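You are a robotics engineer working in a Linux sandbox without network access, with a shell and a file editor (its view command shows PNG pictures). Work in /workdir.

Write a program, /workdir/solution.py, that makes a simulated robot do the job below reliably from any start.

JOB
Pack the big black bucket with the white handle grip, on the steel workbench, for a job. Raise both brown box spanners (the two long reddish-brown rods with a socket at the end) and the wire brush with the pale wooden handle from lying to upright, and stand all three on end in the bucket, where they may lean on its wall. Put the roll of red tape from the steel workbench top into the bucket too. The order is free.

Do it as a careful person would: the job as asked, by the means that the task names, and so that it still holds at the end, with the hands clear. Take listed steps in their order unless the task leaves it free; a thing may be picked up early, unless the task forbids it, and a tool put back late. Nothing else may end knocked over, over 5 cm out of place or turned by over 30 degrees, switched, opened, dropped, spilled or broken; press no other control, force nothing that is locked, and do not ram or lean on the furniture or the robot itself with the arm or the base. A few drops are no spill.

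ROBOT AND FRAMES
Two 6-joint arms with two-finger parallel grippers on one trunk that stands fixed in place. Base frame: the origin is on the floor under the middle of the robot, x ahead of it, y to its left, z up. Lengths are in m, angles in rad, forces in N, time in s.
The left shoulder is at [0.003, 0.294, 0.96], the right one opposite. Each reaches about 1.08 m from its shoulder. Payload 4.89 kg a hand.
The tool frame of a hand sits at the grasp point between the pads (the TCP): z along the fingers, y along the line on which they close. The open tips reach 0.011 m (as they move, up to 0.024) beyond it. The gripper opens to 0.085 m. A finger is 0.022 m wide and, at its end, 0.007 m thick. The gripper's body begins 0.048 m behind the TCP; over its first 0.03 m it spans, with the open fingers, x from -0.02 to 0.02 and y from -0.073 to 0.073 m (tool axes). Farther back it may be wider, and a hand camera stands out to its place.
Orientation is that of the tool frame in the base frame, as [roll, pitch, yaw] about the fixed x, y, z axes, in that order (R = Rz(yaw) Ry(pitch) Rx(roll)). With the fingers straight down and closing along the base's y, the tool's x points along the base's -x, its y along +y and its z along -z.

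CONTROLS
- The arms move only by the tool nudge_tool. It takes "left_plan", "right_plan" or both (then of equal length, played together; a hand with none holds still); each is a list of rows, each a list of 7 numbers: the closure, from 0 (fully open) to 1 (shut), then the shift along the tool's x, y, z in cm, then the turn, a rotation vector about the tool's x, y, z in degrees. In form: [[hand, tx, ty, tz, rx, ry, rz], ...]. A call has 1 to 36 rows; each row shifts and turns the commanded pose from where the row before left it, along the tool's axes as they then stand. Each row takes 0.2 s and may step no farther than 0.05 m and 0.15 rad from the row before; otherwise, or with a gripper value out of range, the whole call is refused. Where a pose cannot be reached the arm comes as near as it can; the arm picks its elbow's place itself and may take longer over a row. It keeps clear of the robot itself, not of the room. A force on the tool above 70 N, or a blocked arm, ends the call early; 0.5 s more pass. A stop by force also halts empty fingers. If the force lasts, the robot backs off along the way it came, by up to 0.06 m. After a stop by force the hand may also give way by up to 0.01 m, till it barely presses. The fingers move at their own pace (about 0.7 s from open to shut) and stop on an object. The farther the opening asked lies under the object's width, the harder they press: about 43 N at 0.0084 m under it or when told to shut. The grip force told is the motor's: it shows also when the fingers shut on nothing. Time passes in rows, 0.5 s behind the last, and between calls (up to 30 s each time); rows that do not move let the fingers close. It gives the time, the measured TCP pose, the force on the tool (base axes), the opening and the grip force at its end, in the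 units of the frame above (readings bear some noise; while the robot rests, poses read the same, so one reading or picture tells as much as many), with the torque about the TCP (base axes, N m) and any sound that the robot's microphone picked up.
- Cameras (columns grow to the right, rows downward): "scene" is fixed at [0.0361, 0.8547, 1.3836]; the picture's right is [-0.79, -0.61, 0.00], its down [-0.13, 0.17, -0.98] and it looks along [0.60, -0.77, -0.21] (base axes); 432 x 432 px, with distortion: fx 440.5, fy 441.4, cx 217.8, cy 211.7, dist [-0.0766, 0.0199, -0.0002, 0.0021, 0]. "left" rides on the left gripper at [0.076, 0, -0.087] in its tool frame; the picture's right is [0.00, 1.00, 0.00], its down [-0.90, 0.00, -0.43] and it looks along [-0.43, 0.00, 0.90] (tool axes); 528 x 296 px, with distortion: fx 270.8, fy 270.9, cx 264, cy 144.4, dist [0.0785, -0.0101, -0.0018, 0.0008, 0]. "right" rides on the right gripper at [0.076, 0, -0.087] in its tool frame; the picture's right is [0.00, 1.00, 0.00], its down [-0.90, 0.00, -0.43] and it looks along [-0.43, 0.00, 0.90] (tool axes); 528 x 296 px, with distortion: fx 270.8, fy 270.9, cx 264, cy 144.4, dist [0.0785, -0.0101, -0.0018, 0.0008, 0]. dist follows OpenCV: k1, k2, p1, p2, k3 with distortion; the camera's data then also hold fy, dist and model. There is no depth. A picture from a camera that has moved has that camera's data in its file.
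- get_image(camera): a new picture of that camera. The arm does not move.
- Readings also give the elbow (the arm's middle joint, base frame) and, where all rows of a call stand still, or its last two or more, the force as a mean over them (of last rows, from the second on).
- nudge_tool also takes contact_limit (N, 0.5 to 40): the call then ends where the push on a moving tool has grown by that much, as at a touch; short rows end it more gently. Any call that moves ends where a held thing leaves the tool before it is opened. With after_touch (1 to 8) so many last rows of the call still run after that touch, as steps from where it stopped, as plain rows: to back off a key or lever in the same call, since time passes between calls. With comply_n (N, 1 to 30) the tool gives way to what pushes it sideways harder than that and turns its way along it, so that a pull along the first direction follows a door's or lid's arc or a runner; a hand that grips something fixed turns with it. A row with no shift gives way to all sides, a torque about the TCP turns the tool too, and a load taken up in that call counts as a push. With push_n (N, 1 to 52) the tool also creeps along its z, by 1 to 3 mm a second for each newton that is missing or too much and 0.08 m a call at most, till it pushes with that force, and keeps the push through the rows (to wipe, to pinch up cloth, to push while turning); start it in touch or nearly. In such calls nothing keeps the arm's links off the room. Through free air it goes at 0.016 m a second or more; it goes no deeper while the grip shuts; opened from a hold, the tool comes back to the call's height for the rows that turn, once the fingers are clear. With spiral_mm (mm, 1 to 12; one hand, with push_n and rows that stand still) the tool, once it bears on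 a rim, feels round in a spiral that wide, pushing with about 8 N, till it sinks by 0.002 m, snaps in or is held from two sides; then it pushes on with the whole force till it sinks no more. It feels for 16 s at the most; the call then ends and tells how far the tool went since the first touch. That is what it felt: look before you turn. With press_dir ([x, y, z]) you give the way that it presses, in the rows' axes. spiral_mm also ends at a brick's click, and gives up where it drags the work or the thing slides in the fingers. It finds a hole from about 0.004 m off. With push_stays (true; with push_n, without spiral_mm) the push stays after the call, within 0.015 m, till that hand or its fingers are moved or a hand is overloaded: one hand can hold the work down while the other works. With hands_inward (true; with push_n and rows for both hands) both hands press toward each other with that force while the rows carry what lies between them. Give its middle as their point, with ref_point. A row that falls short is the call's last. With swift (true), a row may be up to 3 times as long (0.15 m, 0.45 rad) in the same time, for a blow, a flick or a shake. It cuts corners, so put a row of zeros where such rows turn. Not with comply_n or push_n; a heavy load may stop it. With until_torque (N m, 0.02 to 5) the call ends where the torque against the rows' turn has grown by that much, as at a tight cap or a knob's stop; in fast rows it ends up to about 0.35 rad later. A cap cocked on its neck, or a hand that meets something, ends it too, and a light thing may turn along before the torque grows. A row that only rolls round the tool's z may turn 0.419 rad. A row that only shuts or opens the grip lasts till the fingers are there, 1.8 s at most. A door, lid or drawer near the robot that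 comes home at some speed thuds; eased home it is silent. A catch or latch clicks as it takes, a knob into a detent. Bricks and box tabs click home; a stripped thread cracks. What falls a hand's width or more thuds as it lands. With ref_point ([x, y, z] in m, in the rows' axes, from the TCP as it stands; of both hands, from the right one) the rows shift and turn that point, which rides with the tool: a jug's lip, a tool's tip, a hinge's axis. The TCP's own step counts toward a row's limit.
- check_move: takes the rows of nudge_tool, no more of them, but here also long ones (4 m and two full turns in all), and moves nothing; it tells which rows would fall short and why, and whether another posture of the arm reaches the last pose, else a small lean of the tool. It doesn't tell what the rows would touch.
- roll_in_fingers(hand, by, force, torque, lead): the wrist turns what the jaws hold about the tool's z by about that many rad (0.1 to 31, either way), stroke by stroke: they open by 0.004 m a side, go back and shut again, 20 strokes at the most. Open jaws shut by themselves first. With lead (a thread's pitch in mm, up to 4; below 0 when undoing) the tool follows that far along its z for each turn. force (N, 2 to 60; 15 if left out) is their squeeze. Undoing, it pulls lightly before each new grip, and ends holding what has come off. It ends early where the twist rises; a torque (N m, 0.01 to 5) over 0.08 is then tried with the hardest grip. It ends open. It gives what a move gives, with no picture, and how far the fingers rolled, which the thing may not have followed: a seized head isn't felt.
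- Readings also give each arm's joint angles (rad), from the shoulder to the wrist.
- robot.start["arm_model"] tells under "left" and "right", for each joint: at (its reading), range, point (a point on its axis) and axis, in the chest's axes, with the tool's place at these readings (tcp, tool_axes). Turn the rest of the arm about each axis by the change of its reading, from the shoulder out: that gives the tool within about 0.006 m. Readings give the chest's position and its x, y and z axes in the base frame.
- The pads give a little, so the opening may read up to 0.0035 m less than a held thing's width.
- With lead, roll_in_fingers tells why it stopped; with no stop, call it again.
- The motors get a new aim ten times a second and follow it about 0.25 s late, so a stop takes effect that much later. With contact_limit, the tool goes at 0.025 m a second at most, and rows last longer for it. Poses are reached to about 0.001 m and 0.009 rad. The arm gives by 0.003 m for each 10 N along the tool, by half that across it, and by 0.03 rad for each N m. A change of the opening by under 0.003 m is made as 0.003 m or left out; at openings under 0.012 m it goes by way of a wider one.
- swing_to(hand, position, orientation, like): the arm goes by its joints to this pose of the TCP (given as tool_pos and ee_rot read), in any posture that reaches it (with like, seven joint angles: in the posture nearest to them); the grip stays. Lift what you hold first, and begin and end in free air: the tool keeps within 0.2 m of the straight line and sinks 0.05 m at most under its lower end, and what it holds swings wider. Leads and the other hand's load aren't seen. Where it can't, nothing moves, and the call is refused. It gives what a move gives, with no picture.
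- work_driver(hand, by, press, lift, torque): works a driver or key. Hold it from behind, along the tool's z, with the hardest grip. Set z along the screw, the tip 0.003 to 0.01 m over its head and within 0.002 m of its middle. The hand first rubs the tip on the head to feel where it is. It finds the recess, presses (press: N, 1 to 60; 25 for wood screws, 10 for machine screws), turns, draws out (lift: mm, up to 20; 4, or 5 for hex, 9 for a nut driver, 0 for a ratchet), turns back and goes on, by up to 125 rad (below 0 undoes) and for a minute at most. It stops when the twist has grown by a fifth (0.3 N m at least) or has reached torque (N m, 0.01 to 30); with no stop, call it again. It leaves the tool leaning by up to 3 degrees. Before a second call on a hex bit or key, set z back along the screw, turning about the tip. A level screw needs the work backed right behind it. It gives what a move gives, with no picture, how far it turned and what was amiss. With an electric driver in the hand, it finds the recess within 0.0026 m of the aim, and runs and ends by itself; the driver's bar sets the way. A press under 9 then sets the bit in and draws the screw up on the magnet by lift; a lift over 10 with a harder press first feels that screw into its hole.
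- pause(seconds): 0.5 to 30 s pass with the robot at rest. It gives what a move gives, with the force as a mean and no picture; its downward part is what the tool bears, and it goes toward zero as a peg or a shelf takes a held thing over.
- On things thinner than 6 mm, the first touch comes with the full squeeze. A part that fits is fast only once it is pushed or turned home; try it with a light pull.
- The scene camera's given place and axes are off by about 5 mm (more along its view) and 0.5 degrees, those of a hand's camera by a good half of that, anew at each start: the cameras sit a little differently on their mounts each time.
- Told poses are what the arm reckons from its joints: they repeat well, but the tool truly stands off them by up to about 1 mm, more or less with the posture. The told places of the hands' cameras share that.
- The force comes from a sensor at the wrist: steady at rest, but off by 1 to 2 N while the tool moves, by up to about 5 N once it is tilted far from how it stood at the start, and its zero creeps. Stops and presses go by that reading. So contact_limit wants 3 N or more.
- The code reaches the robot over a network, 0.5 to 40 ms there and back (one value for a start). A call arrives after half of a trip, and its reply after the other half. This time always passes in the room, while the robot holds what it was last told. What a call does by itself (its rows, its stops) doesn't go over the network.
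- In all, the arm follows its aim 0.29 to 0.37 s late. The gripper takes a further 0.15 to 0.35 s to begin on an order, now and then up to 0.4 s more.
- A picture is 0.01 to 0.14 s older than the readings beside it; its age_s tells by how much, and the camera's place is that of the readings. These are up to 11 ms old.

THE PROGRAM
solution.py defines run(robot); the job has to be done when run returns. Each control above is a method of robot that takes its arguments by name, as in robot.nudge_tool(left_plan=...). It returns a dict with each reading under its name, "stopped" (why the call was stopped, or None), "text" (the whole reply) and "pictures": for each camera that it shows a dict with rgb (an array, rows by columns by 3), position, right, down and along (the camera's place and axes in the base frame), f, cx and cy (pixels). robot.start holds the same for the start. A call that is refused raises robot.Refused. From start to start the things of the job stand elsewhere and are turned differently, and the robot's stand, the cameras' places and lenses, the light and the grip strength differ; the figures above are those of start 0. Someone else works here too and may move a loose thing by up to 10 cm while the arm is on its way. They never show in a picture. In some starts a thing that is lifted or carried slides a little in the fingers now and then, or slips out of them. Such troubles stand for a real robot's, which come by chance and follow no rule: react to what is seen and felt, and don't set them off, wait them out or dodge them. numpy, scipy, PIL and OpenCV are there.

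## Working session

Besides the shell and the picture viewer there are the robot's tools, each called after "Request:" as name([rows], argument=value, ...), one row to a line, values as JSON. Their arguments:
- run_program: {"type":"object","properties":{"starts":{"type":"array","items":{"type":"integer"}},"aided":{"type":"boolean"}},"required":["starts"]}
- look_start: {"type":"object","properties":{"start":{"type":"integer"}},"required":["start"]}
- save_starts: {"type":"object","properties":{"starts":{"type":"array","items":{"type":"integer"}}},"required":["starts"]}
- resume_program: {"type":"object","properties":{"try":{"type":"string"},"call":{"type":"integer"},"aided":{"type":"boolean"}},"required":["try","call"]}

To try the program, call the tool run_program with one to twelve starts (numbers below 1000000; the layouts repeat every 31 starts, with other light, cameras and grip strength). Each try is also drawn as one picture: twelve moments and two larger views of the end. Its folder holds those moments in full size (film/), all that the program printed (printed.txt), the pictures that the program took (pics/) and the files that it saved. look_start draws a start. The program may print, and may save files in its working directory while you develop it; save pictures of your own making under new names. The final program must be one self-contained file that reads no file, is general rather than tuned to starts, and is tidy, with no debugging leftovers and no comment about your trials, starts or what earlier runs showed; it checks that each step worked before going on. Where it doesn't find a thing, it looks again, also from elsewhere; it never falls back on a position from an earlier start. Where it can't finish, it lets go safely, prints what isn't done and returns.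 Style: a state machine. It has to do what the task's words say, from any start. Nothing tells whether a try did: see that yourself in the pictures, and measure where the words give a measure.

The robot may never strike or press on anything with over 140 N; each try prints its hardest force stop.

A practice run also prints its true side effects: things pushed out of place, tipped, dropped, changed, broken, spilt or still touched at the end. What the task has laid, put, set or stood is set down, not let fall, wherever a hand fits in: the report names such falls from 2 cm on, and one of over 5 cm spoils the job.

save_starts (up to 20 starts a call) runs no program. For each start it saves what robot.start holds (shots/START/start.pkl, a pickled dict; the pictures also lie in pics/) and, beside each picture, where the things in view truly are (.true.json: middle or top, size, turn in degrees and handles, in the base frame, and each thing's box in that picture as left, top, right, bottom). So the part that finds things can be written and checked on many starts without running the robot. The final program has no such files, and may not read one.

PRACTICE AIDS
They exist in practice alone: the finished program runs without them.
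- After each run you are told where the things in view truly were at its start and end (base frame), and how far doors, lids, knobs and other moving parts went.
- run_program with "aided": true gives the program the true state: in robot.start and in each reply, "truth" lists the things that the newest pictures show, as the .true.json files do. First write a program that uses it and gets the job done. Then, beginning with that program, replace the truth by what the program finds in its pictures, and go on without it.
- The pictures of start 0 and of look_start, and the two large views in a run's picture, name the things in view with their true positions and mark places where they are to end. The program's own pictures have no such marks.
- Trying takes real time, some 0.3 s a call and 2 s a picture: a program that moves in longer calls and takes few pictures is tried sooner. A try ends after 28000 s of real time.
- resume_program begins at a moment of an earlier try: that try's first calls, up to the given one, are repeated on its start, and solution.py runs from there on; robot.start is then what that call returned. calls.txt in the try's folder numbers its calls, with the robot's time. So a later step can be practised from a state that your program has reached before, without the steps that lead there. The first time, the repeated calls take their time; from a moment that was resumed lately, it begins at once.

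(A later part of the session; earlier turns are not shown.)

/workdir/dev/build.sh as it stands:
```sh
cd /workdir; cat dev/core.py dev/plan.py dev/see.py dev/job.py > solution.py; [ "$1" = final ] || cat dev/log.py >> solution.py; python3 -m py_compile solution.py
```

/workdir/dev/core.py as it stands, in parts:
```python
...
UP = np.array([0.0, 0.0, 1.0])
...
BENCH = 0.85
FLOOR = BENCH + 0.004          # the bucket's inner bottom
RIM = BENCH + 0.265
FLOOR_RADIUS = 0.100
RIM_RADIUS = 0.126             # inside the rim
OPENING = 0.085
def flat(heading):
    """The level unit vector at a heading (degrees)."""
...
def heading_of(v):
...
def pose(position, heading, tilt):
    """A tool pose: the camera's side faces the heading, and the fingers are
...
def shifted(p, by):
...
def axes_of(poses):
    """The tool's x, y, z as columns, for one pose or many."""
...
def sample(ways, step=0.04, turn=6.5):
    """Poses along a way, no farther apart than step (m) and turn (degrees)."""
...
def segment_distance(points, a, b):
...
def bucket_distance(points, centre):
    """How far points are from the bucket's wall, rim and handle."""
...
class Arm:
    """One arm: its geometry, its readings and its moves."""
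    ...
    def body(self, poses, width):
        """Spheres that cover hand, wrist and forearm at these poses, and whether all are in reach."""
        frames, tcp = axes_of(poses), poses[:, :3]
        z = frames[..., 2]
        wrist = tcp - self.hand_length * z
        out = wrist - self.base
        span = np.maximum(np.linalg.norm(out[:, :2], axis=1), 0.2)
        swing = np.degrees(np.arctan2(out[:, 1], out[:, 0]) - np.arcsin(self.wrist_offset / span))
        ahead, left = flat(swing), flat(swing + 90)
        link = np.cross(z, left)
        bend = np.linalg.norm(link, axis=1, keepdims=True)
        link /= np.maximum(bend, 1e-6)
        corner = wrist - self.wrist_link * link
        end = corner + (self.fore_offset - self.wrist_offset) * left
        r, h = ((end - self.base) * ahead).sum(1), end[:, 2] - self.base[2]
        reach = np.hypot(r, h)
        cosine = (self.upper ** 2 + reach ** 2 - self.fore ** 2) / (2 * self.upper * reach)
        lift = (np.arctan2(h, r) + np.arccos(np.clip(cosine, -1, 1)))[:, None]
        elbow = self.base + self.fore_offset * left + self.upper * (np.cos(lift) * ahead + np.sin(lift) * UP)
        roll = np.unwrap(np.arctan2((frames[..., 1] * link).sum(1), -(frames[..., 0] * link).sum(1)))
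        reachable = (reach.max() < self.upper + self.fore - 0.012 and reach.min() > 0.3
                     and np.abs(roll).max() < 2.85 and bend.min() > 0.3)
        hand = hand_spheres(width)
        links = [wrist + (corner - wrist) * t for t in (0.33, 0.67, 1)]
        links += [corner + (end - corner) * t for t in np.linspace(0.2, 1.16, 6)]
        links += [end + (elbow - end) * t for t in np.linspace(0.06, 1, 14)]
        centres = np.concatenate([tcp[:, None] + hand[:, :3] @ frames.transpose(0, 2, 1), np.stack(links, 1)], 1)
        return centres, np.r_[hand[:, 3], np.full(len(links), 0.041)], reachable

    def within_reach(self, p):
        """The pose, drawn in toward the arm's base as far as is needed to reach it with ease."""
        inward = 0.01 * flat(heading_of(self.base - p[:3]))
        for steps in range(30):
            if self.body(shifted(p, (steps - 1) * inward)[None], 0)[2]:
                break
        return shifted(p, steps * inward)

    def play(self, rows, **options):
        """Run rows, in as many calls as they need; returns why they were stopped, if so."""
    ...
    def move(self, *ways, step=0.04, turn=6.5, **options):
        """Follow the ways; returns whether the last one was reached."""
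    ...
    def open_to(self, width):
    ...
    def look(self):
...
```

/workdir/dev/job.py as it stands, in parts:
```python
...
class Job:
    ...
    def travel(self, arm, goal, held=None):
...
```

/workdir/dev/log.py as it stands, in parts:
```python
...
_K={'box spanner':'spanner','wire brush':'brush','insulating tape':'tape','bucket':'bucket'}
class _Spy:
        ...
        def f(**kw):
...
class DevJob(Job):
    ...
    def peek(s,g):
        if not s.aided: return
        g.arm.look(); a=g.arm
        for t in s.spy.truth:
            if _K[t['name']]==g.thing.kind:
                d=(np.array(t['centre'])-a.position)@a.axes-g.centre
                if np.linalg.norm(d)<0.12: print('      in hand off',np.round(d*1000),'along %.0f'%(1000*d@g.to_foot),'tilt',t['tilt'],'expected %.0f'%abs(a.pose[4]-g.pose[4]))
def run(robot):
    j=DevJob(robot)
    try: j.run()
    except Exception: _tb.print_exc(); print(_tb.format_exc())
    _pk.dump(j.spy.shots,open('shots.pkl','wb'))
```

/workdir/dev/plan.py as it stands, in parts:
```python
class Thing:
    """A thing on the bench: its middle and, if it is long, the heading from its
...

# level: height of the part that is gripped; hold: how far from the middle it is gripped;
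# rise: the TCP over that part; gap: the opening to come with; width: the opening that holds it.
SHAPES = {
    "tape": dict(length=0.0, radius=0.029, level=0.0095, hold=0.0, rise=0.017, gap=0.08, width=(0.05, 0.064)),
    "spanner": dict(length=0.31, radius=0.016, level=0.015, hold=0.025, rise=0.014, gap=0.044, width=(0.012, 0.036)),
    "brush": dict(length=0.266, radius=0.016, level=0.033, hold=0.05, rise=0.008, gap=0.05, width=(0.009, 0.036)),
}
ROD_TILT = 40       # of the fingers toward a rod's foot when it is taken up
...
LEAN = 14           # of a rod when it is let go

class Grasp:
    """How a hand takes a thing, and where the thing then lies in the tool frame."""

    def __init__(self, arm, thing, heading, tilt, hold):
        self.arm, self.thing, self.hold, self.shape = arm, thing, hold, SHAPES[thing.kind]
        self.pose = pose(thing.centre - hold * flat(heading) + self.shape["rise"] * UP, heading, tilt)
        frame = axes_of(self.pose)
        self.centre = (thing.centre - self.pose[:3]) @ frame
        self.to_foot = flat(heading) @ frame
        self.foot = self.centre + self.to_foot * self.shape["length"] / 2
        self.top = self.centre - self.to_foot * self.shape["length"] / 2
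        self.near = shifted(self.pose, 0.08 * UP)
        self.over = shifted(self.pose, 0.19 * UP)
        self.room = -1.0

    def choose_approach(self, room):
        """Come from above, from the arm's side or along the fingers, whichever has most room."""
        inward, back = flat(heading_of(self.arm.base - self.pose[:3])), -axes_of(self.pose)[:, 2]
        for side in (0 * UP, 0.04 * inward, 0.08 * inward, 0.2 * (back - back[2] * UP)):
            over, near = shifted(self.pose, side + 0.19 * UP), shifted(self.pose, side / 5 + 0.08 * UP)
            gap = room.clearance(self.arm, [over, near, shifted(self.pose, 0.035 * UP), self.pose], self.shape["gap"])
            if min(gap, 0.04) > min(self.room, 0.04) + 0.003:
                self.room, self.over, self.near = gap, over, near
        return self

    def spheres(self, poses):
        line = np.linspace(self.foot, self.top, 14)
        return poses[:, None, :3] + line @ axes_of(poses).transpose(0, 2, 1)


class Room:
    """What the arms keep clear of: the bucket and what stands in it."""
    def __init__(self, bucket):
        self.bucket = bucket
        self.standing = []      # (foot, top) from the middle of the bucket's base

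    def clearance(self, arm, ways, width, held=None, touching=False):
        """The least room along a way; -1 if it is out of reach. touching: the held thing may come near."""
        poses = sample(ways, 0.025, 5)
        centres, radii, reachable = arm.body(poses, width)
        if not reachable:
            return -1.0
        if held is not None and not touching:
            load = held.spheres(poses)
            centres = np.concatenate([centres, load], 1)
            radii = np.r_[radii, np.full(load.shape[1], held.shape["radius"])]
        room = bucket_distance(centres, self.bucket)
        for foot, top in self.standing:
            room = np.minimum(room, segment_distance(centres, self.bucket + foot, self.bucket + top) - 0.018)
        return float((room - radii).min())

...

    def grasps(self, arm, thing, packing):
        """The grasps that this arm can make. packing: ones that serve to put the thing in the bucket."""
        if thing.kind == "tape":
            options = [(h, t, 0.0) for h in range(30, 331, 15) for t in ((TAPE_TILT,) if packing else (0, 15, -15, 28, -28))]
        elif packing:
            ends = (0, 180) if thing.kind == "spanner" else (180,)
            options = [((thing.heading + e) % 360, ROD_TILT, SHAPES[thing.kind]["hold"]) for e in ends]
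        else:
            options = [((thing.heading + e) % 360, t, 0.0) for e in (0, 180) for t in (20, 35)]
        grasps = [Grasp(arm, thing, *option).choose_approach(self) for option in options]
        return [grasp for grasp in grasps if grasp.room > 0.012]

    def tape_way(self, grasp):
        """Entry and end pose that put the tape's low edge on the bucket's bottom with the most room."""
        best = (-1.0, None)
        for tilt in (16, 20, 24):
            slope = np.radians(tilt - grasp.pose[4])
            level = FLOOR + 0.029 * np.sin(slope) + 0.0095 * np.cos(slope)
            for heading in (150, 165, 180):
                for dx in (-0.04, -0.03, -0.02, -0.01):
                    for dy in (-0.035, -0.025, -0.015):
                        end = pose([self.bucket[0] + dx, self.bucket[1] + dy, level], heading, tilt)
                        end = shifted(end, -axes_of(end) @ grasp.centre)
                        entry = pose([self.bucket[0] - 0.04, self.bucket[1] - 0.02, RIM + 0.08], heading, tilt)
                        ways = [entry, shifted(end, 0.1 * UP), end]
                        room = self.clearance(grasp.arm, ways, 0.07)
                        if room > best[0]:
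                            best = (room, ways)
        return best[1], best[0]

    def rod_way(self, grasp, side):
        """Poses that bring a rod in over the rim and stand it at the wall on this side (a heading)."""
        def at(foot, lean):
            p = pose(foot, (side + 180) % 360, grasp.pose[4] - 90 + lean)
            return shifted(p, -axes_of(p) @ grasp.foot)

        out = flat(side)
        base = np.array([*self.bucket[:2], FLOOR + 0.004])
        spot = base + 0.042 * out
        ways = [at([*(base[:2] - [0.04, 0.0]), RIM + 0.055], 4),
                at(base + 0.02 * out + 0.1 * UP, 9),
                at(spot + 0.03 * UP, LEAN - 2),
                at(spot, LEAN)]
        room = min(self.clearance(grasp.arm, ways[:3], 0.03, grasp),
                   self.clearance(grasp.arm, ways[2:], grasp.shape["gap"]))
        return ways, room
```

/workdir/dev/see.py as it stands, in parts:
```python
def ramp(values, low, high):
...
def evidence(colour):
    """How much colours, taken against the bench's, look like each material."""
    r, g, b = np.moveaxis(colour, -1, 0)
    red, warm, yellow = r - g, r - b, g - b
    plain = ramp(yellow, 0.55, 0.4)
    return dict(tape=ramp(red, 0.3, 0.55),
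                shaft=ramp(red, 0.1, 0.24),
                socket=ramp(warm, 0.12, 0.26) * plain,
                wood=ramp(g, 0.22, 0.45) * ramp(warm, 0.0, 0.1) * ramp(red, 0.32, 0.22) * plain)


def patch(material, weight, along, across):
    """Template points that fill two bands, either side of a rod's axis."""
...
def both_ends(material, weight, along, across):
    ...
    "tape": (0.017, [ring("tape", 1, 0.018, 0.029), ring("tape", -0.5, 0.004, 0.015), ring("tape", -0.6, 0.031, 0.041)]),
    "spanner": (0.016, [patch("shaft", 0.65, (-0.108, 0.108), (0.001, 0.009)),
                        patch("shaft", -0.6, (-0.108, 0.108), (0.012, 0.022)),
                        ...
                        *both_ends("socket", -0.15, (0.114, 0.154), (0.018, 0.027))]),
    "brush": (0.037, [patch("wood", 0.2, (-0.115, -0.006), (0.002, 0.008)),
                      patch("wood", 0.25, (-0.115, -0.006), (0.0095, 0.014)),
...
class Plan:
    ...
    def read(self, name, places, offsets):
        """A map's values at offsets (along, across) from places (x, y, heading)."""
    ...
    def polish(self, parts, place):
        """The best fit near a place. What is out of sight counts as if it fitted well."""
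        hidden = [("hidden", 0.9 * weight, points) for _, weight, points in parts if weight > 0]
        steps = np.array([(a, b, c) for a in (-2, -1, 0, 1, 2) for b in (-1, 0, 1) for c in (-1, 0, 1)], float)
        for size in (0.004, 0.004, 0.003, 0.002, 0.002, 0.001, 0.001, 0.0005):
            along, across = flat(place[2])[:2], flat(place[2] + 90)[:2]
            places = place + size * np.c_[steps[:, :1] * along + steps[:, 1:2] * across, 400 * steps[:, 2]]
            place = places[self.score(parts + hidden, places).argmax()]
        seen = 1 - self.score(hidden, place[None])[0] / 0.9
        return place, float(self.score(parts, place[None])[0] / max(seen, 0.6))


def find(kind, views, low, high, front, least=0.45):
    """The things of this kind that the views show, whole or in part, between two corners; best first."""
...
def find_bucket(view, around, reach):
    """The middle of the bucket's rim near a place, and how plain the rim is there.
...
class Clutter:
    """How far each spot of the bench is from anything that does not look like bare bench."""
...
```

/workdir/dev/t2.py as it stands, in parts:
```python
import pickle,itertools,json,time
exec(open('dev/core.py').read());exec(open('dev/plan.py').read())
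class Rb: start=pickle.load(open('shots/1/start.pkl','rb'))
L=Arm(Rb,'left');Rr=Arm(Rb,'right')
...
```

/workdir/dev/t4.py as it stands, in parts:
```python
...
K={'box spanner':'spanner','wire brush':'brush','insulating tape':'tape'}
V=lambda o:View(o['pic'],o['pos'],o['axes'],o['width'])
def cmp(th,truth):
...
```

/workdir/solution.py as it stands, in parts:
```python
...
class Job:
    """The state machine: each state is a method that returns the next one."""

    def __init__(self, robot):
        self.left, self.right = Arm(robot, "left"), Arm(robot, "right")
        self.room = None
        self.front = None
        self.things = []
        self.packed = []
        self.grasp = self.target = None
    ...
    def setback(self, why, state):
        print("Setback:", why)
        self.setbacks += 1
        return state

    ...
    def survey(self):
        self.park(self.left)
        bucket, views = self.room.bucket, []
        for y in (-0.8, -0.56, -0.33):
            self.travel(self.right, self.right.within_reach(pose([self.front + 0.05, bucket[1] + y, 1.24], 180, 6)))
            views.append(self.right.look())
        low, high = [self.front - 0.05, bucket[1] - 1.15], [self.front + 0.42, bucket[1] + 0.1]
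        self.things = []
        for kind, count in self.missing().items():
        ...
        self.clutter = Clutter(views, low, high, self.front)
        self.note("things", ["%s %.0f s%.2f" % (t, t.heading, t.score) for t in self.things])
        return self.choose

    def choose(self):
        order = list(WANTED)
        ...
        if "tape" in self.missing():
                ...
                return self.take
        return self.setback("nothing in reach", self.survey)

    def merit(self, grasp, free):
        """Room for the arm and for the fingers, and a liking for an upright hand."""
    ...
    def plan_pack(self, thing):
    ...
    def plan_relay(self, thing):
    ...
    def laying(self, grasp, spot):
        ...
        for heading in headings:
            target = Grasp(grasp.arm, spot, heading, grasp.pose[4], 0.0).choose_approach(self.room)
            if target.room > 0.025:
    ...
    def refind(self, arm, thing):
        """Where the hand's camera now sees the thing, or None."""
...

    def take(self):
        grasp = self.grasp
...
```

View /workdir/v/a.png

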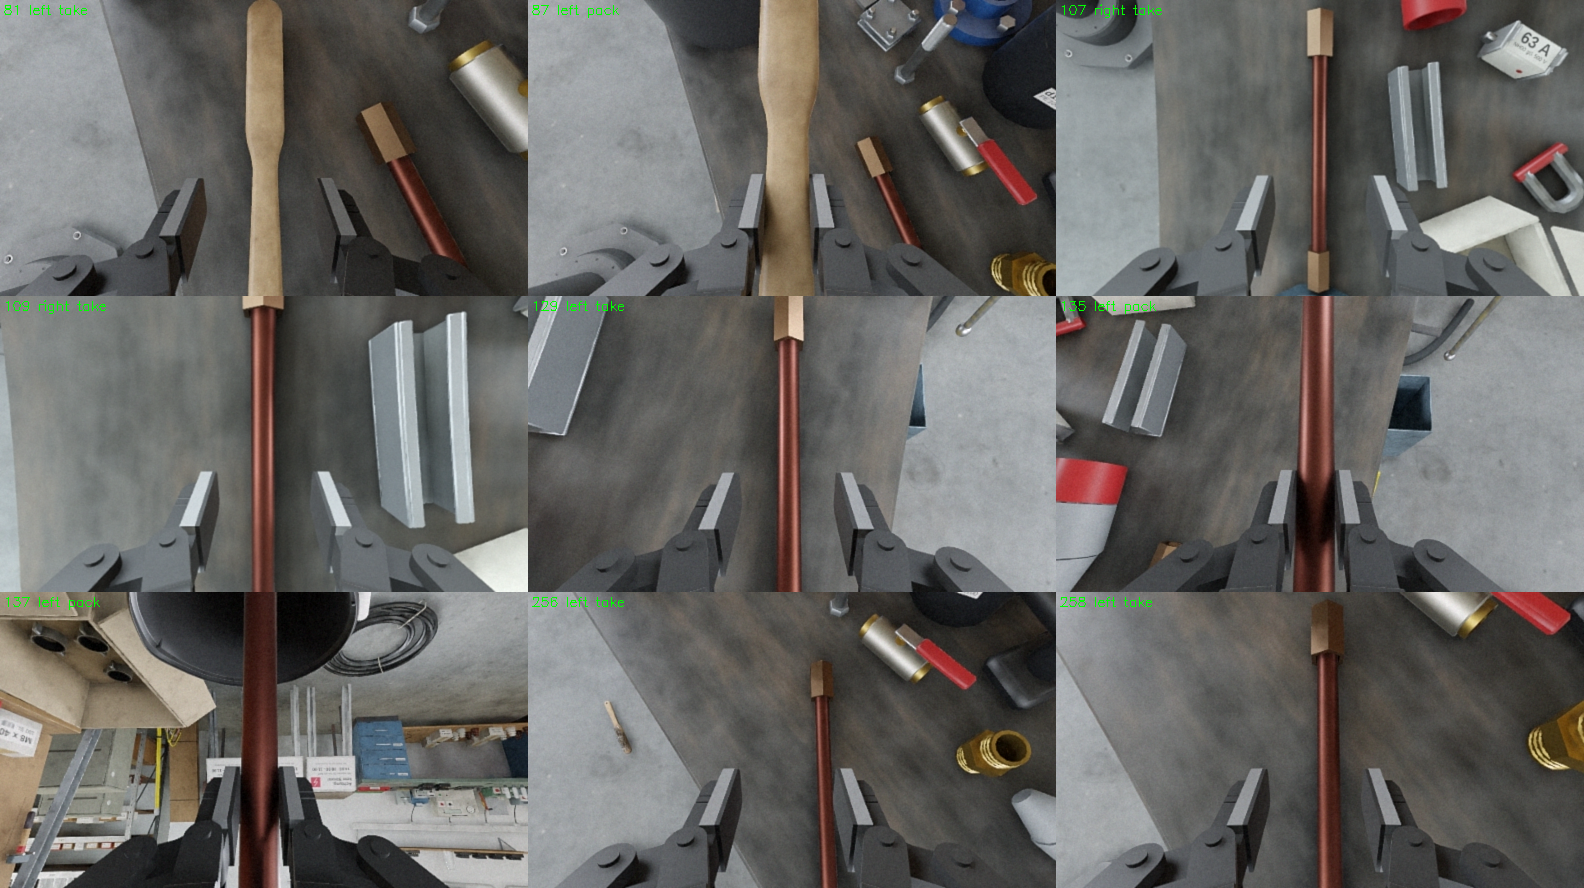

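```bash
cd /workdir
python3 - <<'E'
s=open('dev/core.py').read()
s=s.replace('''        """Spheres that cover hand, wrist and forearm at these poses, and whether all are in reach."""''',
'''        """Spheres that cover hand, wrist and forearm at these poses, and how far within reach each pose is."""''')
s=s.replace('''        roll = np.unwrap(np.arctan2((frames[..., 1] * link).sum(1), -(frames[..., 0] * link).sum(1)))
        reachable = (reach.max() < self.upper + self.fore - 0.012 and reach.min() > 0.3
                     and np.abs(roll).max() < 2.85 and bend.min() > 0.3)
''','''        roll = np.arctan2((frames[..., 1] * link).sum(1), -(frames[..., 0] * link).sum(1))
        slack = np.min([self.upper + self.fore - 0.01 - reach, reach - 0.3,
                        0.1 * (2.85 - np.abs(roll)), 0.1 * (bend[:, 0] - 0.3)], 0)
''')
s=s.replace("np.full(len(links), 0.041)], reachable","np.full(len(links), 0.041)], slack")
s=s.replace('''        for steps in range(30):
            if self.body(shifted(p, (steps - 1) * inward)[None], 0)[2]:
                break
        return shifted(p, steps * inward)
''','''        options = np.array([shifted(p, steps * inward) for steps in range(30)])
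        return options[np.argmax(self.body(options, 0)[2] > 0.008)]
''')
open('dev/core.py','w').write(s)
s=open('dev/plan.py').read()
a=s.index('    def clearance(self'); b=s.index('    def grasps(self')
s=s[:a]+'''    def gaps(self, arm, poses, width, held=None, floor=0.0):
        """The room at each pose. One near the end of the arm's reach has little, one beyond it none."""
        centres, radii, slack = arm.body(poses, width)
        if held:
            load = held.spheres(poses)
            centres = np.concatenate([centres, load], 1)
            radii = np.r_[radii, np.full(load.shape[1], held.shape["radius"])]
        room = np.minimum(bucket_distance(centres, self.bucket), centres[..., 2] - floor)
        for foot, top in self.standing:
            room = np.minimum(room, segment_distance(centres, self.bucket + foot, self.bucket + top) - 0.018)
        return np.minimum((room - radii).min(1), 0.01 + 4 * slack)

    def clearance(self, arm, ways, width, held=None, floor=0.0):
        """The least room along a way."""
        return float(self.gaps(arm, sample(ways, 0.02, 4), width, held, floor).min())

    def route(self, arm, start, goal, held=None):
        """Waypoints through free air, over whatever lies on the bench, or None.

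        Two waypoints are drawn at random again and again, each time around the best ones so far."""
        def cost(vias):
            ends = np.broadcast_to(np.array([start, goal]), vias.shape)
            corners = np.concatenate([ends[:, :1], vias, ends[:, 1:]], 1)
            legs = np.diff(corners, axis=1)
            poses = (corners[:, :-1, None] + legs[:, :, None] * np.linspace(0.04, 0.96, 12)[:, None]).reshape(-1, 5)
            tight = np.maximum(0.05 - self.gaps(arm, poses, arm.width, held, CLUTTER), 0) / 0.02
            if held:
                tight += np.maximum(self.bucket[0] - 0.05 - poses[:, 0], 0) / 0.06
            length = np.linalg.norm(legs * [1, 1, 1, 0.002, 0.003], axis=-1)
            return ((1 + (tight ** 3).reshape(*length.shape, -1).mean(-1)) * (length + 0.03)).sum(1)

        if self.clearance(arm, [start, goal], arm.width, held, CLUTTER) > 0.04:
            return [goal]
        needed = min(self.gaps(arm, np.array([start, goal]), arm.width, held, CLUTTER).min() - 0.005, 0.015)
        random = np.random.default_rng(0)
        for boldness in (1, 1.5, 2):
            best = start + np.array([[0.3], [0.7]]) * (goal - start)
            spread = boldness * np.array([0.06, 0.08, 0.07, 30, 20])
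            for _ in range(9):
                vias = best + spread * random.normal(size=(70, 2, 5))
                vias[0] = best
                vias = vias[np.argsort(cost(vias))[:10]]
                best, spread = vias[0], 0.5 * spread + 0.4 * vias.std(0)
            if self.clearance(arm, [start, *best, goal], arm.width, held, CLUTTER) > needed:
                return [*best, goal]
        return None

'''+s[b:]
s=s.replace('''class Grasp:''','''class Grasp:''')
open('dev/plan.py','w').write(s)
s=open('dev/core.py').read()
s=s.replace("RIM = BENCH + 0.265\n","RIM = BENCH + 0.265\nCLUTTER = BENCH + 0.14         # loose things on the bench are no higher\n")
open('dev/core.py','w').write(s)
E
cat > dev/t9.py <<'E'
import sys;sys.path.insert(0,'dev')
from t2 import *
L.reading=dict(L.reading,left_gripper_width=0.02)
for B in ([.66,.31,0],[.76,.36,0],[.76,.31,0],[.66,.41,0],[.76,.41,0]):
  B=np.array(B); room=Room(B); print(B)
  for kind,side in (('brush',15),('spanner',85),('spanner',-55)):
    o=''
    for dy,h in ((-.29,250),(-.66,105)):
      t=Thing(kind,B+[0,dy,0],h); g=Grasp(L,t,(h+180)%360,ROD_TILT,SHAPES[kind]['hold']).choose_approach(room)
      ways,r=room.rod_way(g,side); t0=time.time(); w=room.route(L,g.over,ways[0],g)
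      o+=' | g%.3f way %.3f route %s %.1fs'%(g.room,r,w and '%d %.3f'%(len(w),room.clearance(L,[g.over,*w],.02,g,CLUTTER)),time.time()-t0)
    print(kind,side,o, np.round(room.gaps(L,np.array(ways),.044),3))
    e=ways[-1]; f=axes_of(e); room.standing.append((e[:3]+f@g.foot-B,e[:3]+f@g.top-B))
E
python3 dev/t9.py
```

```text
[0.66 0.31 0.  ]
brush 15  | g0.104 way 0.014 route 3 0.006 0.2s | g0.076 way 0.014 route 3 0.044 0.2s [0.224 0.037 0.023 0.015]
spanner 85  | g0.084 way 0.002 route 3 0.012 0.2s | g0.086 way 0.002 route 3 0.041 0.2s [0.172 0.031 0.011 0.002]
spanner -55  | g0.084 way 0.002 route 3 0.012 0.3s | g0.086 way 0.002 route 3 0.041 0.3s [0.176 0.031 0.011 0.002]
[0.76 0.36 0.  ]
brush 15  | g0.074 way 0.014 route 3 0.006 0.2s | g0.096 way 0.014 route 3 0.031 0.2s [0.224 0.037 0.023 0.015]
spanner 85  | g0.092 way 0.002 route 3 0.012 0.2s | g0.067 way 0.002 route 3 0.018 0.2s [0.018 0.031 0.011 0.002]
spanner -55  | g0.092 way 0.002 route 3 0.012 0.3s | g0.067 way 0.002 route 3 0.042 0.3s [0.175 0.031 0.011 0.002]
[0.76 0.31 0.  ]
brush 15  | g0.087 way 0.014 route 3 -0.007 0.5s | g0.089 way 0.014 route 3 0.032 0.2s [0.224 0.037 0.023 0.015]
spanner 85  | g0.090 way -0.059 route 3 -0.059 0.2s | g0.063 way -0.059 route 3 -0.059 0.2s [-0.059  0.031  0.011  0.002]
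spanner -55  | g0.090 way 0.002 route 3 -0.020 0.3s | g0.063 way 0.002 route 3 0.041 0.3s [0.181 0.031 0.011 0.002]
[0.66 0.41 0.  ]
brush 15  | g0.115 way 0.014 route 3 0.006 0.2s | g0.096 way 0.014 route 3 0.043 0.2s [0.224 0.037 0.023 0.015]
spanner 85  | g0.092 way 0.002 route 3 0.012 0.2s | g0.112 way 0.002 route 3 0.038 0.2s [0.168 0.031 0.011 0.002]
spanner -55  | g0.092 way 0.002 route 3 0.012 0.3s | g0.112 way 0.002 route 3 0.044 0.3s [0.168 0.031 0.011 0.002]
[0.76 0.41 0.  ]
brush 15  | g0.119 way 0.014 route 3 0.006 0.2s | g0.098 way 0.014 route 3 0.044 0.2s [0.224 0.037 0.023 0.015]
spanner 85  | g0.096 way 0.002 route 3 0.012 0.2s | g0.120 way 0.002 route 3 0.037 0.2s [0.085 0.031 0.011 0.002]
spanner -55  | g0.096 way 0.002 route 3 0.012 0.3s | g0.120 way 0.002 route 3 0.044 0.3s [0.171 0.031 0.011 0.002]
```

```bash
cd /workdir; python3 - <<'E'
import sys;sys.path.insert(0,'dev')
from t2 import *
B=np.array([.76,.36,0]);room=Room(B)
for kind in ('spanner','brush'):
  t=Thing(kind,B+[0,-.66,0],105); g=Grasp(L,t,285,ROD_TILT,SHAPES[kind]['hold'])
  ways,r=room.rod_way(g,15); c,r,_=L.body(ways[-1][None],.044); d=(bucket_distance(c,B)-r)[0]
  print(ways[-1]-[*B,0,0],g.foot,g.to_foot)
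  print([(int(i),np.round(c[0,i]-B,3).tolist(),round(d[i],4)) for i in np.argsort(d)[:5]])
E
```

```text
[ 6.95097621e-02  1.86250846e-02  1.03604014e+00  1.95000000e+02
 -3.60000000e+01] [1.28888973e-01 4.19769027e-18 1.26426392e-01] [7.66044443e-01 5.61196620e-17 6.42787610e-01]
[(21, [-0.149, -0.025, 1.174], np.float64(0.0191)), (22, [-0.151, -0.0, 1.174], np.float64(0.0191)), (23, [-0.153, 0.024, 1.174], np.float64(0.0196)), (9, [0.091, -0.004, 1.026], np.float64(0.0207)), (14, [0.077, 0.048, 1.026], np.float64(0.0207))]
[ 7.58342002e-02  2.03197127e-02  1.03749949e+00  1.95000000e+02
 -3.60000000e+01] [ 1.35043832e-01 -1.81535538e-18  1.23758488e-01] [7.66044443e-01 5.61196620e-17 6.42787610e-01]
[(9, [0.097, -0.002, 1.028], np.float64(0.0146)), (14, [0.083, 0.05, 1.028], np.float64(0.0146)), (21, [-0.142, -0.024, 1.175], np.float64(0.0201)), (22, [-0.145, 0.001, 1.175], np.float64(0.0201)), (23, [-0.147, 0.026, 1.175], np.float64(0.0203))]
```

```bash
cd /workdir; python3 - <<'E'
s=open('dev/plan.py').read()
s=s.replace('''            gap = room.clearance(self.arm, [over, near, shifted(self.pose, 0.035 * UP), self.pose], self.shape["gap"])
''','''            gap = min(room.clearance(self.arm, [over, near, shifted(self.pose, 0.035 * UP), self.pose], self.shape["gap"]),
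                      room.clearance(self.arm, [over, near], 0, self) + 0.005)
''')
s=s.replace('''        for side in (0 * UP, 0.04 * inward, 0.08 * inward, 0.2 * (back - back[2] * UP)):''',
'''        away = flat(heading_of(self.pose[:3] - room.bucket))
        for side in (0 * UP, 0.04 * inward, 0.08 * inward, 0.04 * away, 0.2 * (back - back[2] * UP)):''')
s=s.replace('''        """Come from above, from the arm's side or along the fingers, whichever has most room."""''','''        """Come from above, or at a slant where that leaves more room."""''')
s=s.replace("        self.standing = []      # (foot, top) from the middle of the bucket's base\n","        self.standing = []      # the rods' feet and tops, from the bucket's middle\n        self.tape = None        # the tape's middle, likewise\n")
s=s.replace("self.bucket + top) - 0.018)","self.bucket + top) - 0.014)")
a=s.index('    def rod_way(self')
s=s[:a]+'''    def rod_way(self, grasp, side):
        """Poses that bring a rod in over the rim and stand it at the wall on this side (a heading)."""
        def at(foot, lean, heading=side + 180):
            p = pose(foot, heading, grasp.pose[4] - 90 + lean)
            return shifted(p, -axes_of(p) @ grasp.foot)

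        base = np.array([*self.bucket[:2], FLOOR + 0.004])
        spot = base + 0.042 * flat(side)
        inside = [at(base + 0.012 * flat(side) + 0.13 * UP, 8), at(spot + 0.06 * UP - 0.004 * flat(side), LEAN - 3), at(spot, LEAN)]
        entries = [at([base[0] - 0.03, base[1], RIM + 0.07], 4, 180 + share * side) for share in (1, 0.6, 0.3)]
        rooms = [min(self.clearance(grasp.arm, [entry, *inside[:2]], 0.025, grasp), 0.02) for entry in entries]
        room = min(max(rooms), self.clearance(grasp.arm, inside[1:], grasp.shape["gap"]))
        if self.tape is not None:
            room = min(room, np.linalg.norm((spot - self.bucket - self.tape)[:2]) - 0.038)
        return [entries[np.argmax(rooms)], *inside], room
'''
open('dev/plan.py','w').write(s)
E
cat > dev/t10.py <<'E'
import sys;sys.path.insert(0,'dev')
from t2 import *
res={}
Bs=[np.array(b) for b in ([.66,.31,0],[.76,.31,0],[.76,.41,0])]
def rec(B,room,seq,kinds,m):
    if not kinds: res.setdefault(tuple(seq),[]).append(m); return
    k=kinds[0]; g=Grasp(L,Thing(k,B+[0,-.66,0],105),285,ROD_TILT,SHAPES[k]['hold'])
    for side in range(-105,121,15):
        if any(abs(side-s)<60 for s in seq): continue
        ways,r=room.rod_way(g,side)
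        if r<0.006: continue
        e=ways[-1]; f=axes_of(e); room.standing.append((e[:3]+f@g.foot-B,e[:3]+f@g.top-B))
        rec(B,room,seq+[side],kinds[1:],m+[round(r,3)]); room.standing.pop()
for B in Bs:
    room=Room(B); room.tape=np.array([-.04,-.02,0]); rec(B,room,[],['brush','spanner','spanner'],[])
for k,v in sorted([kv for kv in res.items() if len(kv[1])==3],key=lambda kv:-np.min(kv[1])-0.1*np.mean(kv[1]))[:14]: print(k,np.min(v,0))
E
python3 dev/t10.py
```

```text
(-75, 75, 0) [0.014 0.016 0.008]
(-60, 90, 15) [0.014 0.016 0.008]
(-45, 105, 30) [0.014 0.016 0.008]
(75, -75, 0) [0.014 0.016 0.008]
(90, -60, 15) [0.014 0.016 0.008]
(105, -45, 30) [0.014 0.016 0.008]
(-90, 60, -15) [0.008 0.016 0.008]
(-75, 0, 75) [0.014 0.008 0.008]
(-60, 15, 90) [0.014 0.008 0.008]
(-45, 30, 105) [0.014 0.008 0.008]
(-15, -90, 60) [0.014 0.008 0.008]
(-15, 60, -90) [0.014 0.008 0.008]
(0, -75, 75) [0.014 0.008 0.008]
(0, 75, -75) [0.014 0.008 0.008]
```

```bash
cd /workdir; cp dev/job.py dev/job_v1.py; python3 - <<'E'
s=open('dev/plan.py').read()
s=s.replace('''            options = [((thing.heading + e) % 360, t, 0.0) for e in (0, 180) for t in (20, 35)]''',
'''            balance = SHAPES[thing.kind]["balance"]
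            options = [((thing.heading + e) % 360, t, -balance if e else balance) for e in (0, 180) for t in (20, 35)]''')
s=s.replace('''# level: height of the part that is gripped; hold: how far from the middle it is gripped;
# rise: the TCP over that part; gap: the opening to come with; width: the opening that holds it.''',
'''# level: height of the part that is gripped; rise: the TCP over that part;
# hold: grip from the middle toward the handle, to raise it; balance: toward the head, to carry it level;
# gap: the opening to come with; width: the openings that hold it.''')
s=s.replace('"tape": dict(length=0.0, radius=0.029, level=0.0095, hold=0.0, rise=0.017,','"tape": dict(length=0.0, radius=0.029, level=0.0095, rise=0.017,')
s=s.replace('level=0.015, hold=0.025, rise=0.014,','level=0.015, rise=0.014, hold=0.025, balance=0.0,')
s=s.replace('level=0.033, hold=0.05, rise=0.008, gap=0.05','level=0.033, rise=0.008, hold=0.05, balance=0.03, gap=0.054')
s=s.replace('''            for heading in (150, 165, 180):
                for dx in (-0.04, -0.03, -0.02, -0.01):
                    for dy in (-0.035, -0.025, -0.015):''','''            for heading in (145, 153, 161):
                for dx in (-0.034, -0.03, -0.026):
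                    for dy in (-0.021, -0.017, -0.013):''')
s=s.replace("for tilt in (16, 20, 24):","for tilt in (19, 20.5, 22):")
open('dev/plan.py','w').write(s)

s=open('dev/see.py').read()
a=s.index('    "spanner": (0.016'); b=s.index('    "brush": (0.037')
s=s[:a]+'''    "spanner": (0.016, [patch("shaft", 0.6, (-0.106, 0.106), (0.001, 0.009)),
                        patch("shaft", -0.4, (-0.106, 0.106), (0.012, 0.022)),
                        *both_ends("brown", -0.3, (0.07, 0.106), (0.0115, 0.015)),
                        *both_ends("brown", 0.15, (0.114, 0.154), (0.002, 0.009)),
                        *both_ends("brown", 0.25, (0.114, 0.154), (0.0105, 0.0135)),
                        *both_ends("brown", -0.25, (0.158, 0.172), (0.002, 0.012)),
                        *both_ends("brown", -0.15, (0.114, 0.154), (0.018, 0.027))]),
'''+s[b:]
s=s.replace("socket=ramp(warm, 0.12, 0.26) * plain,","brown=ramp(warm, 0.12, 0.26) * plain,")
s=s.replace("0.9 * weight, points","0.8 * weight, points").replace("place[None])[0] / 0.9","place[None])[0] / 0.8")
open('dev/see.py','w').write(s)
E
cat > dev/t11.py <<'E'
import sys;sys.path.insert(0,'dev')
from t4 import *
# every take-view of given runs against the truth
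out=[]
for f in sum([sorted(glob.glob(f'runs/{a}*/shots.pkl')) for a in sys.argv[1:]],[]):
  for s in pickle.load(open(f,'rb')):
    if s['pos'][2]>1.1 or s['state'] not in('take','approach'): continue
    T=[t for t in s['truth'] if t['name'] in K and t['centre'][2]<0.9]
    if not T: continue
    t=min(T,key=lambda t:np.linalg.norm(t['centre'][:2]-s['pos'][:2])); c=np.array(t['centre'])
    F=find(K[t['name']],[V(s)],c-.13,c+.13,0.6); F.sort(key=lambda x:np.linalg.norm(x.centre-c)-.15*x.score)
    out.append('%s%d z%.2f %s'%(s['cam'][0],s['n'],s['pos'][2],cmp(F[0],T) if F else 'NONE '+t['name']))
print(' | '.join(out))
E
python3 dev/t11.py 009;python3 dev/t4.py | cut -d'|' -f5
```

```text
r12 z1.07 ta +0 -2  s0.76 | r14 z0.96 ta -1 -0  s0.77 | l32 z1.07 ta +4 -2  s0.75 | l34 z0.96 ta +6 +1  s0.69 | r60 z1.08 br -0 +3 -0.2° s0.59 | r62 z0.97 br +9 -42 +0.4° s0.59 | l79 z1.08 br -8 -12 +0.0° s0.79 | l81 z0.97 NONE wire brush | r107 z1.07 sp +0 +1 -0.2° s0.86 | r109 z0.96 sp +0 -1 -0.8° s0.89 | l127 z1.07 sp +5 -1 +0.0° s0.84 | l129 z0.96 sp +4 -1 +0.0° s0.88 | r156 z1.07 sp +0 -1 +0.0° s0.83 | r158 z0.96 sp +1 -1 +0.0° s0.86 | l176 z1.07 sp +4 +9 +0.0° s0.81 | l178 z0.96 sp +4 +11 -0.4° s0.73 | l192 z1.07 sp +3 +10 +0.0° s0.82 | l194 z0.96 sp +2 +9 -0.4° s0.74 | l208 z1.07 sp +4 +9 +0.2° s0.79 | l210 z0.96 sp +4 +11 -0.2° s0.76 | l224 z1.07 sp +4 +9 +0.0° s0.81 | l226 z0.96 sp +3 +10 -0.2° s0.75 | l240 z1.07 sp +4 +10 +0.0° s0.80 | l242 z0.96 sp +4 +10 -0.2° s0.76 | l256 z1.07 sp +3 +9 +0.0° s0.81 | l258 z0.96 sp +4 +11 -0.2° s0.75 | l272 z1.07 sp +3 +9 +0.2° s0.81 | l274 z0.96 sp +3 +10 -0.2° s0.75 | l288 z1.07 sp +3 +9 +0.0° s0.81 | l290 z0.96 sp +3 +10 -0.4° s0.76
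 sp -3 -1 +0.0° s0.79; sp -2 -2 +0.2° s0.67 1.3 0.8
 sp -2 -2 +0.4° s0.81; sp -4 -2 +0.2° s0.66 1.2 0.7
 sp -1 -3 +0.2° s0.70; sp +0 +3 -1.0° s0.67; sp +137 +133 +86.8° s0.31 1.1 0.7
 sp -2 -0 -0.6° s0.79; sp -2 +0 +0.0° s0.67 1.2 0.8
 sp -1 -3 -0.2° s0.76; sp -0 +0 -0.4° s0.75 1.2 0.7
 sp -2 -2 +0.0° s0.80; sp -3 +3 -0.2° s0.78 1.1 0.7
 sp -1 +1 +0.0° s0.78; sp -2 -4 +0.6° s0.72 1.3 0.9
 sp +4 +2 +0.2° s0.80; sp +3 +1 +0.0° s0.80 1.2 0.7
 sp -3 -0 +1.0° s0.71; sp -4 -4 -1.4° s0.60 1.2 0.7
 sp -3 -3 +0.2° s0.82; sp -3 -0 +0.0° s0.69 1.2 0.8
 sp -4 +5 +0.0° s0.79; sp -4 +1 -1.2° s0.65 1.3 0.8
 sp -3 +2 +0.6° s0.79; sp -3 +2 +0.0° s0.75 1.3 0.8
```

```bash
cd /workdir; python3 - <<'E'
import sys;sys.path.insert(0,'dev')
from t2 import *
CAM=np.array([.076,0,-.087])
for B in ([.76,.31],[.76,.41],[.66,.41],[.86,.31]):
  o=''
  for h in (20,30,45,60,75,90,180,255,270,285,300,315):
    best=0
    for z in np.arange(1.3,1.7,.01):
        p=pose([B[0]-.02,B[1],z],h,25); p=shifted(p,-axes_of(p)@CAM)
        if L.body(p[None],0)[2][0]>0.008: best=z
    o+=' %d:%.2f'%(h,best)
  print(B,o)
E
```

```text
[0.76, 0.31]  20:0.00 30:1.52 45:1.49 60:1.45 75:1.41 90:1.36 180:0.00 255:1.35 270:1.40 285:1.44 300:1.48 315:1.52
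[0.76, 0.41]  20:0.00 30:1.54 45:1.51 60:1.48 75:1.44 90:1.39 180:0.00 255:1.33 270:1.38 285:1.43 300:1.47 315:1.51
[0.66, 0.41]  20:0.00 30:0.00 45:1.58 60:1.55 75:1.52 90:1.48 180:1.32 255:1.43 270:1.47 285:1.50 300:1.54 315:1.57
[0.86, 0.31]  20:0.00 30:1.43 45:1.40 60:1.35 75:0.00 90:0.00 180:0.00 255:0.00 270:0.00 285:1.34 300:1.39 315:1.43
```

```bash
cd /workdir; cat > dev/job.py <<'E'


WANTED = {"tape": 1, "brush": 1, "spanner": 2}
PARKED = {"left": pose([0.42, 0.45, 1.34], 180, 0), "right": pose([0.36, -0.56, 1.3], 180, 0)}
SIDES = (-60, 90, 15)       # of the bucket, for the rods in their order
CAMERA = np.array([0.076, 0.0, -0.087])


class Setback(Exception):
    """A step has not worked."""


class Job:
    """The state machine: each state is a method that returns the next one."""

    def __init__(self, robot):
        self.robot = robot
        self.left, self.right = Arm(robot, "left"), Arm(robot, "right")
        self.room = self.front = self.clutter = None
        self.things = []            # still on the bench
        self.packed = []
        self.grasp = self.target = None
        self.way_out = []           # back to free air, for the hand that has the grasp
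        self.setbacks = 0

    def run(self):
        state = self.locate_bucket
        while state:
            self.note(state.__name__)
            try:
                state = state()
            except (Setback, self.robot.Refused) as trouble:
                print("Setback:", trouble)
                self.setbacks += 1
                state = self.recover if self.setbacks < 5 else None

    def note(self, *words):
        pass

    def peek(self, grasp):
        pass

    def go(self, arm, *ways, **options):
        if not arm.move(*ways, **options):
            raise Setback(arm.stopped or "the %s hand fell short of its goal" % arm.name)

    def travel(self, arm, goal, held=None):
        ways = self.room.route(arm, arm.pose, goal, held)
        if not ways:
            raise Setback("no free way for the %s hand" % arm.name)
        self.note("travel", arm.name, np.round(goal, 2), len(ways), "%.3f" % self.room.clearance(arm, [arm.pose, *ways], arm.width, held, CLUTTER))
        self.go(arm, *ways)

    def park(self, arm):
        if np.linalg.norm(arm.pose[:3] - PARKED[arm.name][:3]) > 0.02:
            self.travel(arm, PARKED[arm.name])

    def leave(self):
        self.go(self.grasp.arm, *self.way_out, step=0.025)
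        self.way_out = []

    def missing(self):
        return {kind: count - self.packed.count(kind) for kind, count in WANTED.items() if count > self.packed.count(kind)}

    def holds(self):
        low, high = self.grasp.shape["width"]
        return self.grasp.arm.closure == 1 and low < self.grasp.arm.width < high

    def check_hold(self):
        if not self.holds():
            raise Setback("the %s is not in the fingers" % self.grasp.thing.kind)

    def locate_bucket(self):
        self.go(self.left, self.left.within_reach(pose([0.58, 0.36, 1.37], 180, 8)))
        centre, plain = find_bucket(self.left.look(), np.array([0.7, 0.36]), 0.25)
        self.room = Room(centre)
        self.front = centre[0] - FLOOR_RADIUS
        self.note("bucket", centre, plain)
        return self.inspect

    def view_bucket(self, heading):
        over = pose([self.room.bucket[0] - 0.02, self.room.bucket[1], 1.48], heading, 25)
        self.travel(self.left, self.left.within_reach(shifted(over, -axes_of(over) @ CAMERA)))
        view = self.left.look()
        centre, plain = find_bucket(view, self.room.bucket, 0.13)
        self.note("bucket", centre, plain)
        return centre

    def inspect(self):
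        self.park(self.right)
        self.left.open_to(OPENING)
        self.room.bucket = (self.view_bucket(45) + self.view_bucket(300)) / 2
        return self.survey if self.missing() else self.finish

    def survey(self):
        self.park(self.left)
        bucket, views = self.room.bucket, []
        for y in (-0.8, -0.56, -0.33):
            self.travel(self.right, self.right.within_reach(pose([self.front + 0.05, bucket[1] + y, 1.24], 180, 6)))
            views.append(self.right.look())
        low, high = [self.front - 0.05, bucket[1] - 1.15], [self.front + 0.42, bucket[1] + 0.1]
        self.things = []
        for kind, count in self.missing().items():
            self.things += find(kind, views, low, high, self.front)[:count]
        self.clutter = Clutter(views, low, high, self.front)
        self.note("things", ["%s %.0f s%.2f" % (t, t.heading, t.score) for t in self.things])
        return self.choose

    def choose(self):
        order = list(WANTED)
        things = sorted(self.things, key=lambda t: (order.index(t.kind), t.centre[0]))
        if "tape" in self.missing():
            things = [t for t in things if t.kind == "tape"]
        for thing in things:
            if self.plan_pack(thing) or self.plan_relay(thing):
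                return self.approach
        raise Setback("nothing in reach")

E
python3 - <<'E'
o=open('/workdir/dev/job_v1.py').read()
a=o.index('    def merit('); b=o.index('    def take(')
mid=o[a:b].replace("target = Grasp(grasp.arm, spot, heading, grasp.pose[4], 0.0)","target = Grasp(grasp.arm, spot, heading, grasp.pose[4], grasp.hold)")
rest='''    def approach(self):
        grasp = self.grasp
        arm, thing = grasp.arm, grasp.thing
        self.park(self.right if arm is self.left else self.left)
        arm.open_to(grasp.shape["gap"])
        self.travel(arm, grasp.over)
        for stage in ("over", "near"):
            if stage == "near":
                self.way_out = [grasp.over]
                self.go(arm, grasp.near)
            seen = self.refind(arm, thing)
            period = 360 if thing.kind == "brush" else 180
            turn = 0.0 if not seen or thing.kind == "tape" else (seen.heading - thing.heading + period / 2) % period - period / 2
            if not seen or np.linalg.norm(seen.centre - thing.centre) > 0.025 or abs(turn) > 8:
                raise Setback("the %s has moved" % thing)
            thing.centre, thing.heading = seen.centre, thing.heading + turn
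            grasp = self.grasp = Grasp(arm, thing, grasp.pose[3] + turn, grasp.pose[4], grasp.hold).choose_approach(self.room)
        return self.grip

    def grip(self):
        grasp, arm = self.grasp, self.grasp.arm
        self.way_out = [shifted(grasp.pose, 0.035 * UP), grasp.near, grasp.over]
        self.go(arm, shifted(grasp.pose, 0.05 * UP))
        arm.move(grasp.pose, step=0.01, contact_limit=5)
        if arm.pose[2] - grasp.pose[2] > 0.006:
            raise Setback("the fingers met something at the %s" % grasp.thing)
        arm.open_to(0)
        self.note("width", arm.width)
        self.check_hold()
        self.leave()
        self.check_hold()
        self.peek(grasp)
        return self.lay_down if self.target else self.insert

    def set_down(self, target):
        """Put what the hand holds on the bench, and draw back."""
        arm = target.arm
        self.travel(arm, target.over, self.grasp)
        self.way_out = [target.near, target.over]
        self.go(arm, target.near)
        self.peek(self.grasp)
        arm.move(shifted(target.pose, -0.008 * UP), step=0.01, contact_limit=7)
        self.note("laid", np.round(arm.pose - target.pose, 4), bool(arm.stopped), arm.width)
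        self.check_hold()
        arm.open_to(target.shape["gap"])
        self.way_out.insert(0, shifted(arm.pose, 0.035 * UP))
        self.leave()

    def lay_down(self):
        self.set_down(self.target)
        thing = self.refind(self.target.arm, self.target.thing)
        if thing:
            self.things[self.things.index(self.grasp.thing)] = thing
        if not thing or not self.plan_pack(thing):
            raise Setback("the %s is not where it was laid" % self.target.thing)
        return self.approach

    def plan_insertion(self):
        if self.grasp.thing.kind == "tape":
            return self.room.tape_way(self.grasp)
        liked = SIDES[min(len(self.room.standing), 2)]
        options = [self.room.rod_way(self.grasp, side) for side in sorted(range(-105, 121, 15), key=lambda s: abs(s - liked))]
        return max(options, key=lambda option: min(option[1], 0.007))

    def insert(self):
        grasp, arm, kind = self.grasp, self.left, self.grasp.thing.kind
        ways, room = self.plan_insertion()
        self.note("way", np.round(ways[-1], 3), "room %.3f" % room)
        self.travel(arm, ways[0], grasp)
        self.check_hold()
        self.peek(grasp)
        self.way_out = [ways[0]]
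        self.go(arm, ways[1], step=0.01, contact_limit=6)
        self.way_out = [ways[1], ways[0]]
        self.peek(grasp)
        arm.move(*ways[2:], shifted(ways[-1], -0.025 * UP), step=0.01, contact_limit=4)
        self.note("set", np.round(arm.pose - ways[-1], 4), bool(arm.stopped), arm.width, arm.reading["left_wrist_force"])
        self.peek(grasp)
        self.check_hold()
        arm.open_to(0.072 if kind == "tape" else grasp.shape["gap"])
        self.peek(grasp)
        frame = axes_of(arm.pose)
        foot = arm.position + frame @ grasp.foot - self.room.bucket
        if kind == "tape":
            self.room.tape = foot
        else:
            self.room.standing.append((foot, foot - frame @ grasp.to_foot * grasp.shape["length"]))
            back = shifted(arm.pose, -0.06 * frame[:, 2])
            self.way_out = [back, shifted(back, 0.15 * UP)]
            self.note("out room %.3f" % self.room.clearance(arm, self.way_out, arm.width))
        self.packed.append(kind)
        self.leave()
        return self.inspect

    def recover(self):
        """Get the hand back into free air and empty."""
        if self.grasp:
            arm = self.grasp.arm
            arm.play([[arm.closure, 0, 0, 0, 0, 0, 0]])
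            if arm.closure == 1 and not self.holds():
                arm.open_to(self.grasp.shape["gap"])
            if self.way_out:
                self.leave()
            if self.holds():
                self.set_down(self.grasp)
        return self.inspect if self.room else self.locate_bucket

    def finish(self):
        self.park(self.left)
        self.park(self.right)
        return None


def run(robot):
    Job(robot).run()
'''
open('/workdir/dev/job.py','a').write(mid+rest)
s=open('/workdir/dev/log.py').read()
s=s.replace("        for t in s.spy.truth:\n            if _K[t['name']]==g.thing.kind:\n                d=(np.array(t['centre'])-a.position)@a.axes-g.centre","        for t in s.spy.truth:\n            if _K[t['name']]==g.thing.kind:\n                d=(np.array(t['centre'])-a.position)@a.axes-g.centre\n                if g.thing.kind=='brush': d-=np.array([-np.sin(np.radians(g.pose[4])),0,np.cos(np.radians(g.pose[4]))])*.013")
s=s.replace("""    _pk.dump(j.spy.shots,open('shots.pkl','wb'))""","""    _pk.dump(j.spy.shots,open('shots.pkl','wb'))
    import sys; print('.'*50+'\\n'*1400+'packed',j.packed,'setbacks',j.setbacks)""")
open('/workdir/dev/log.py','w').write(s)
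E
sh dev/build.sh
```

```text
(no output)
```

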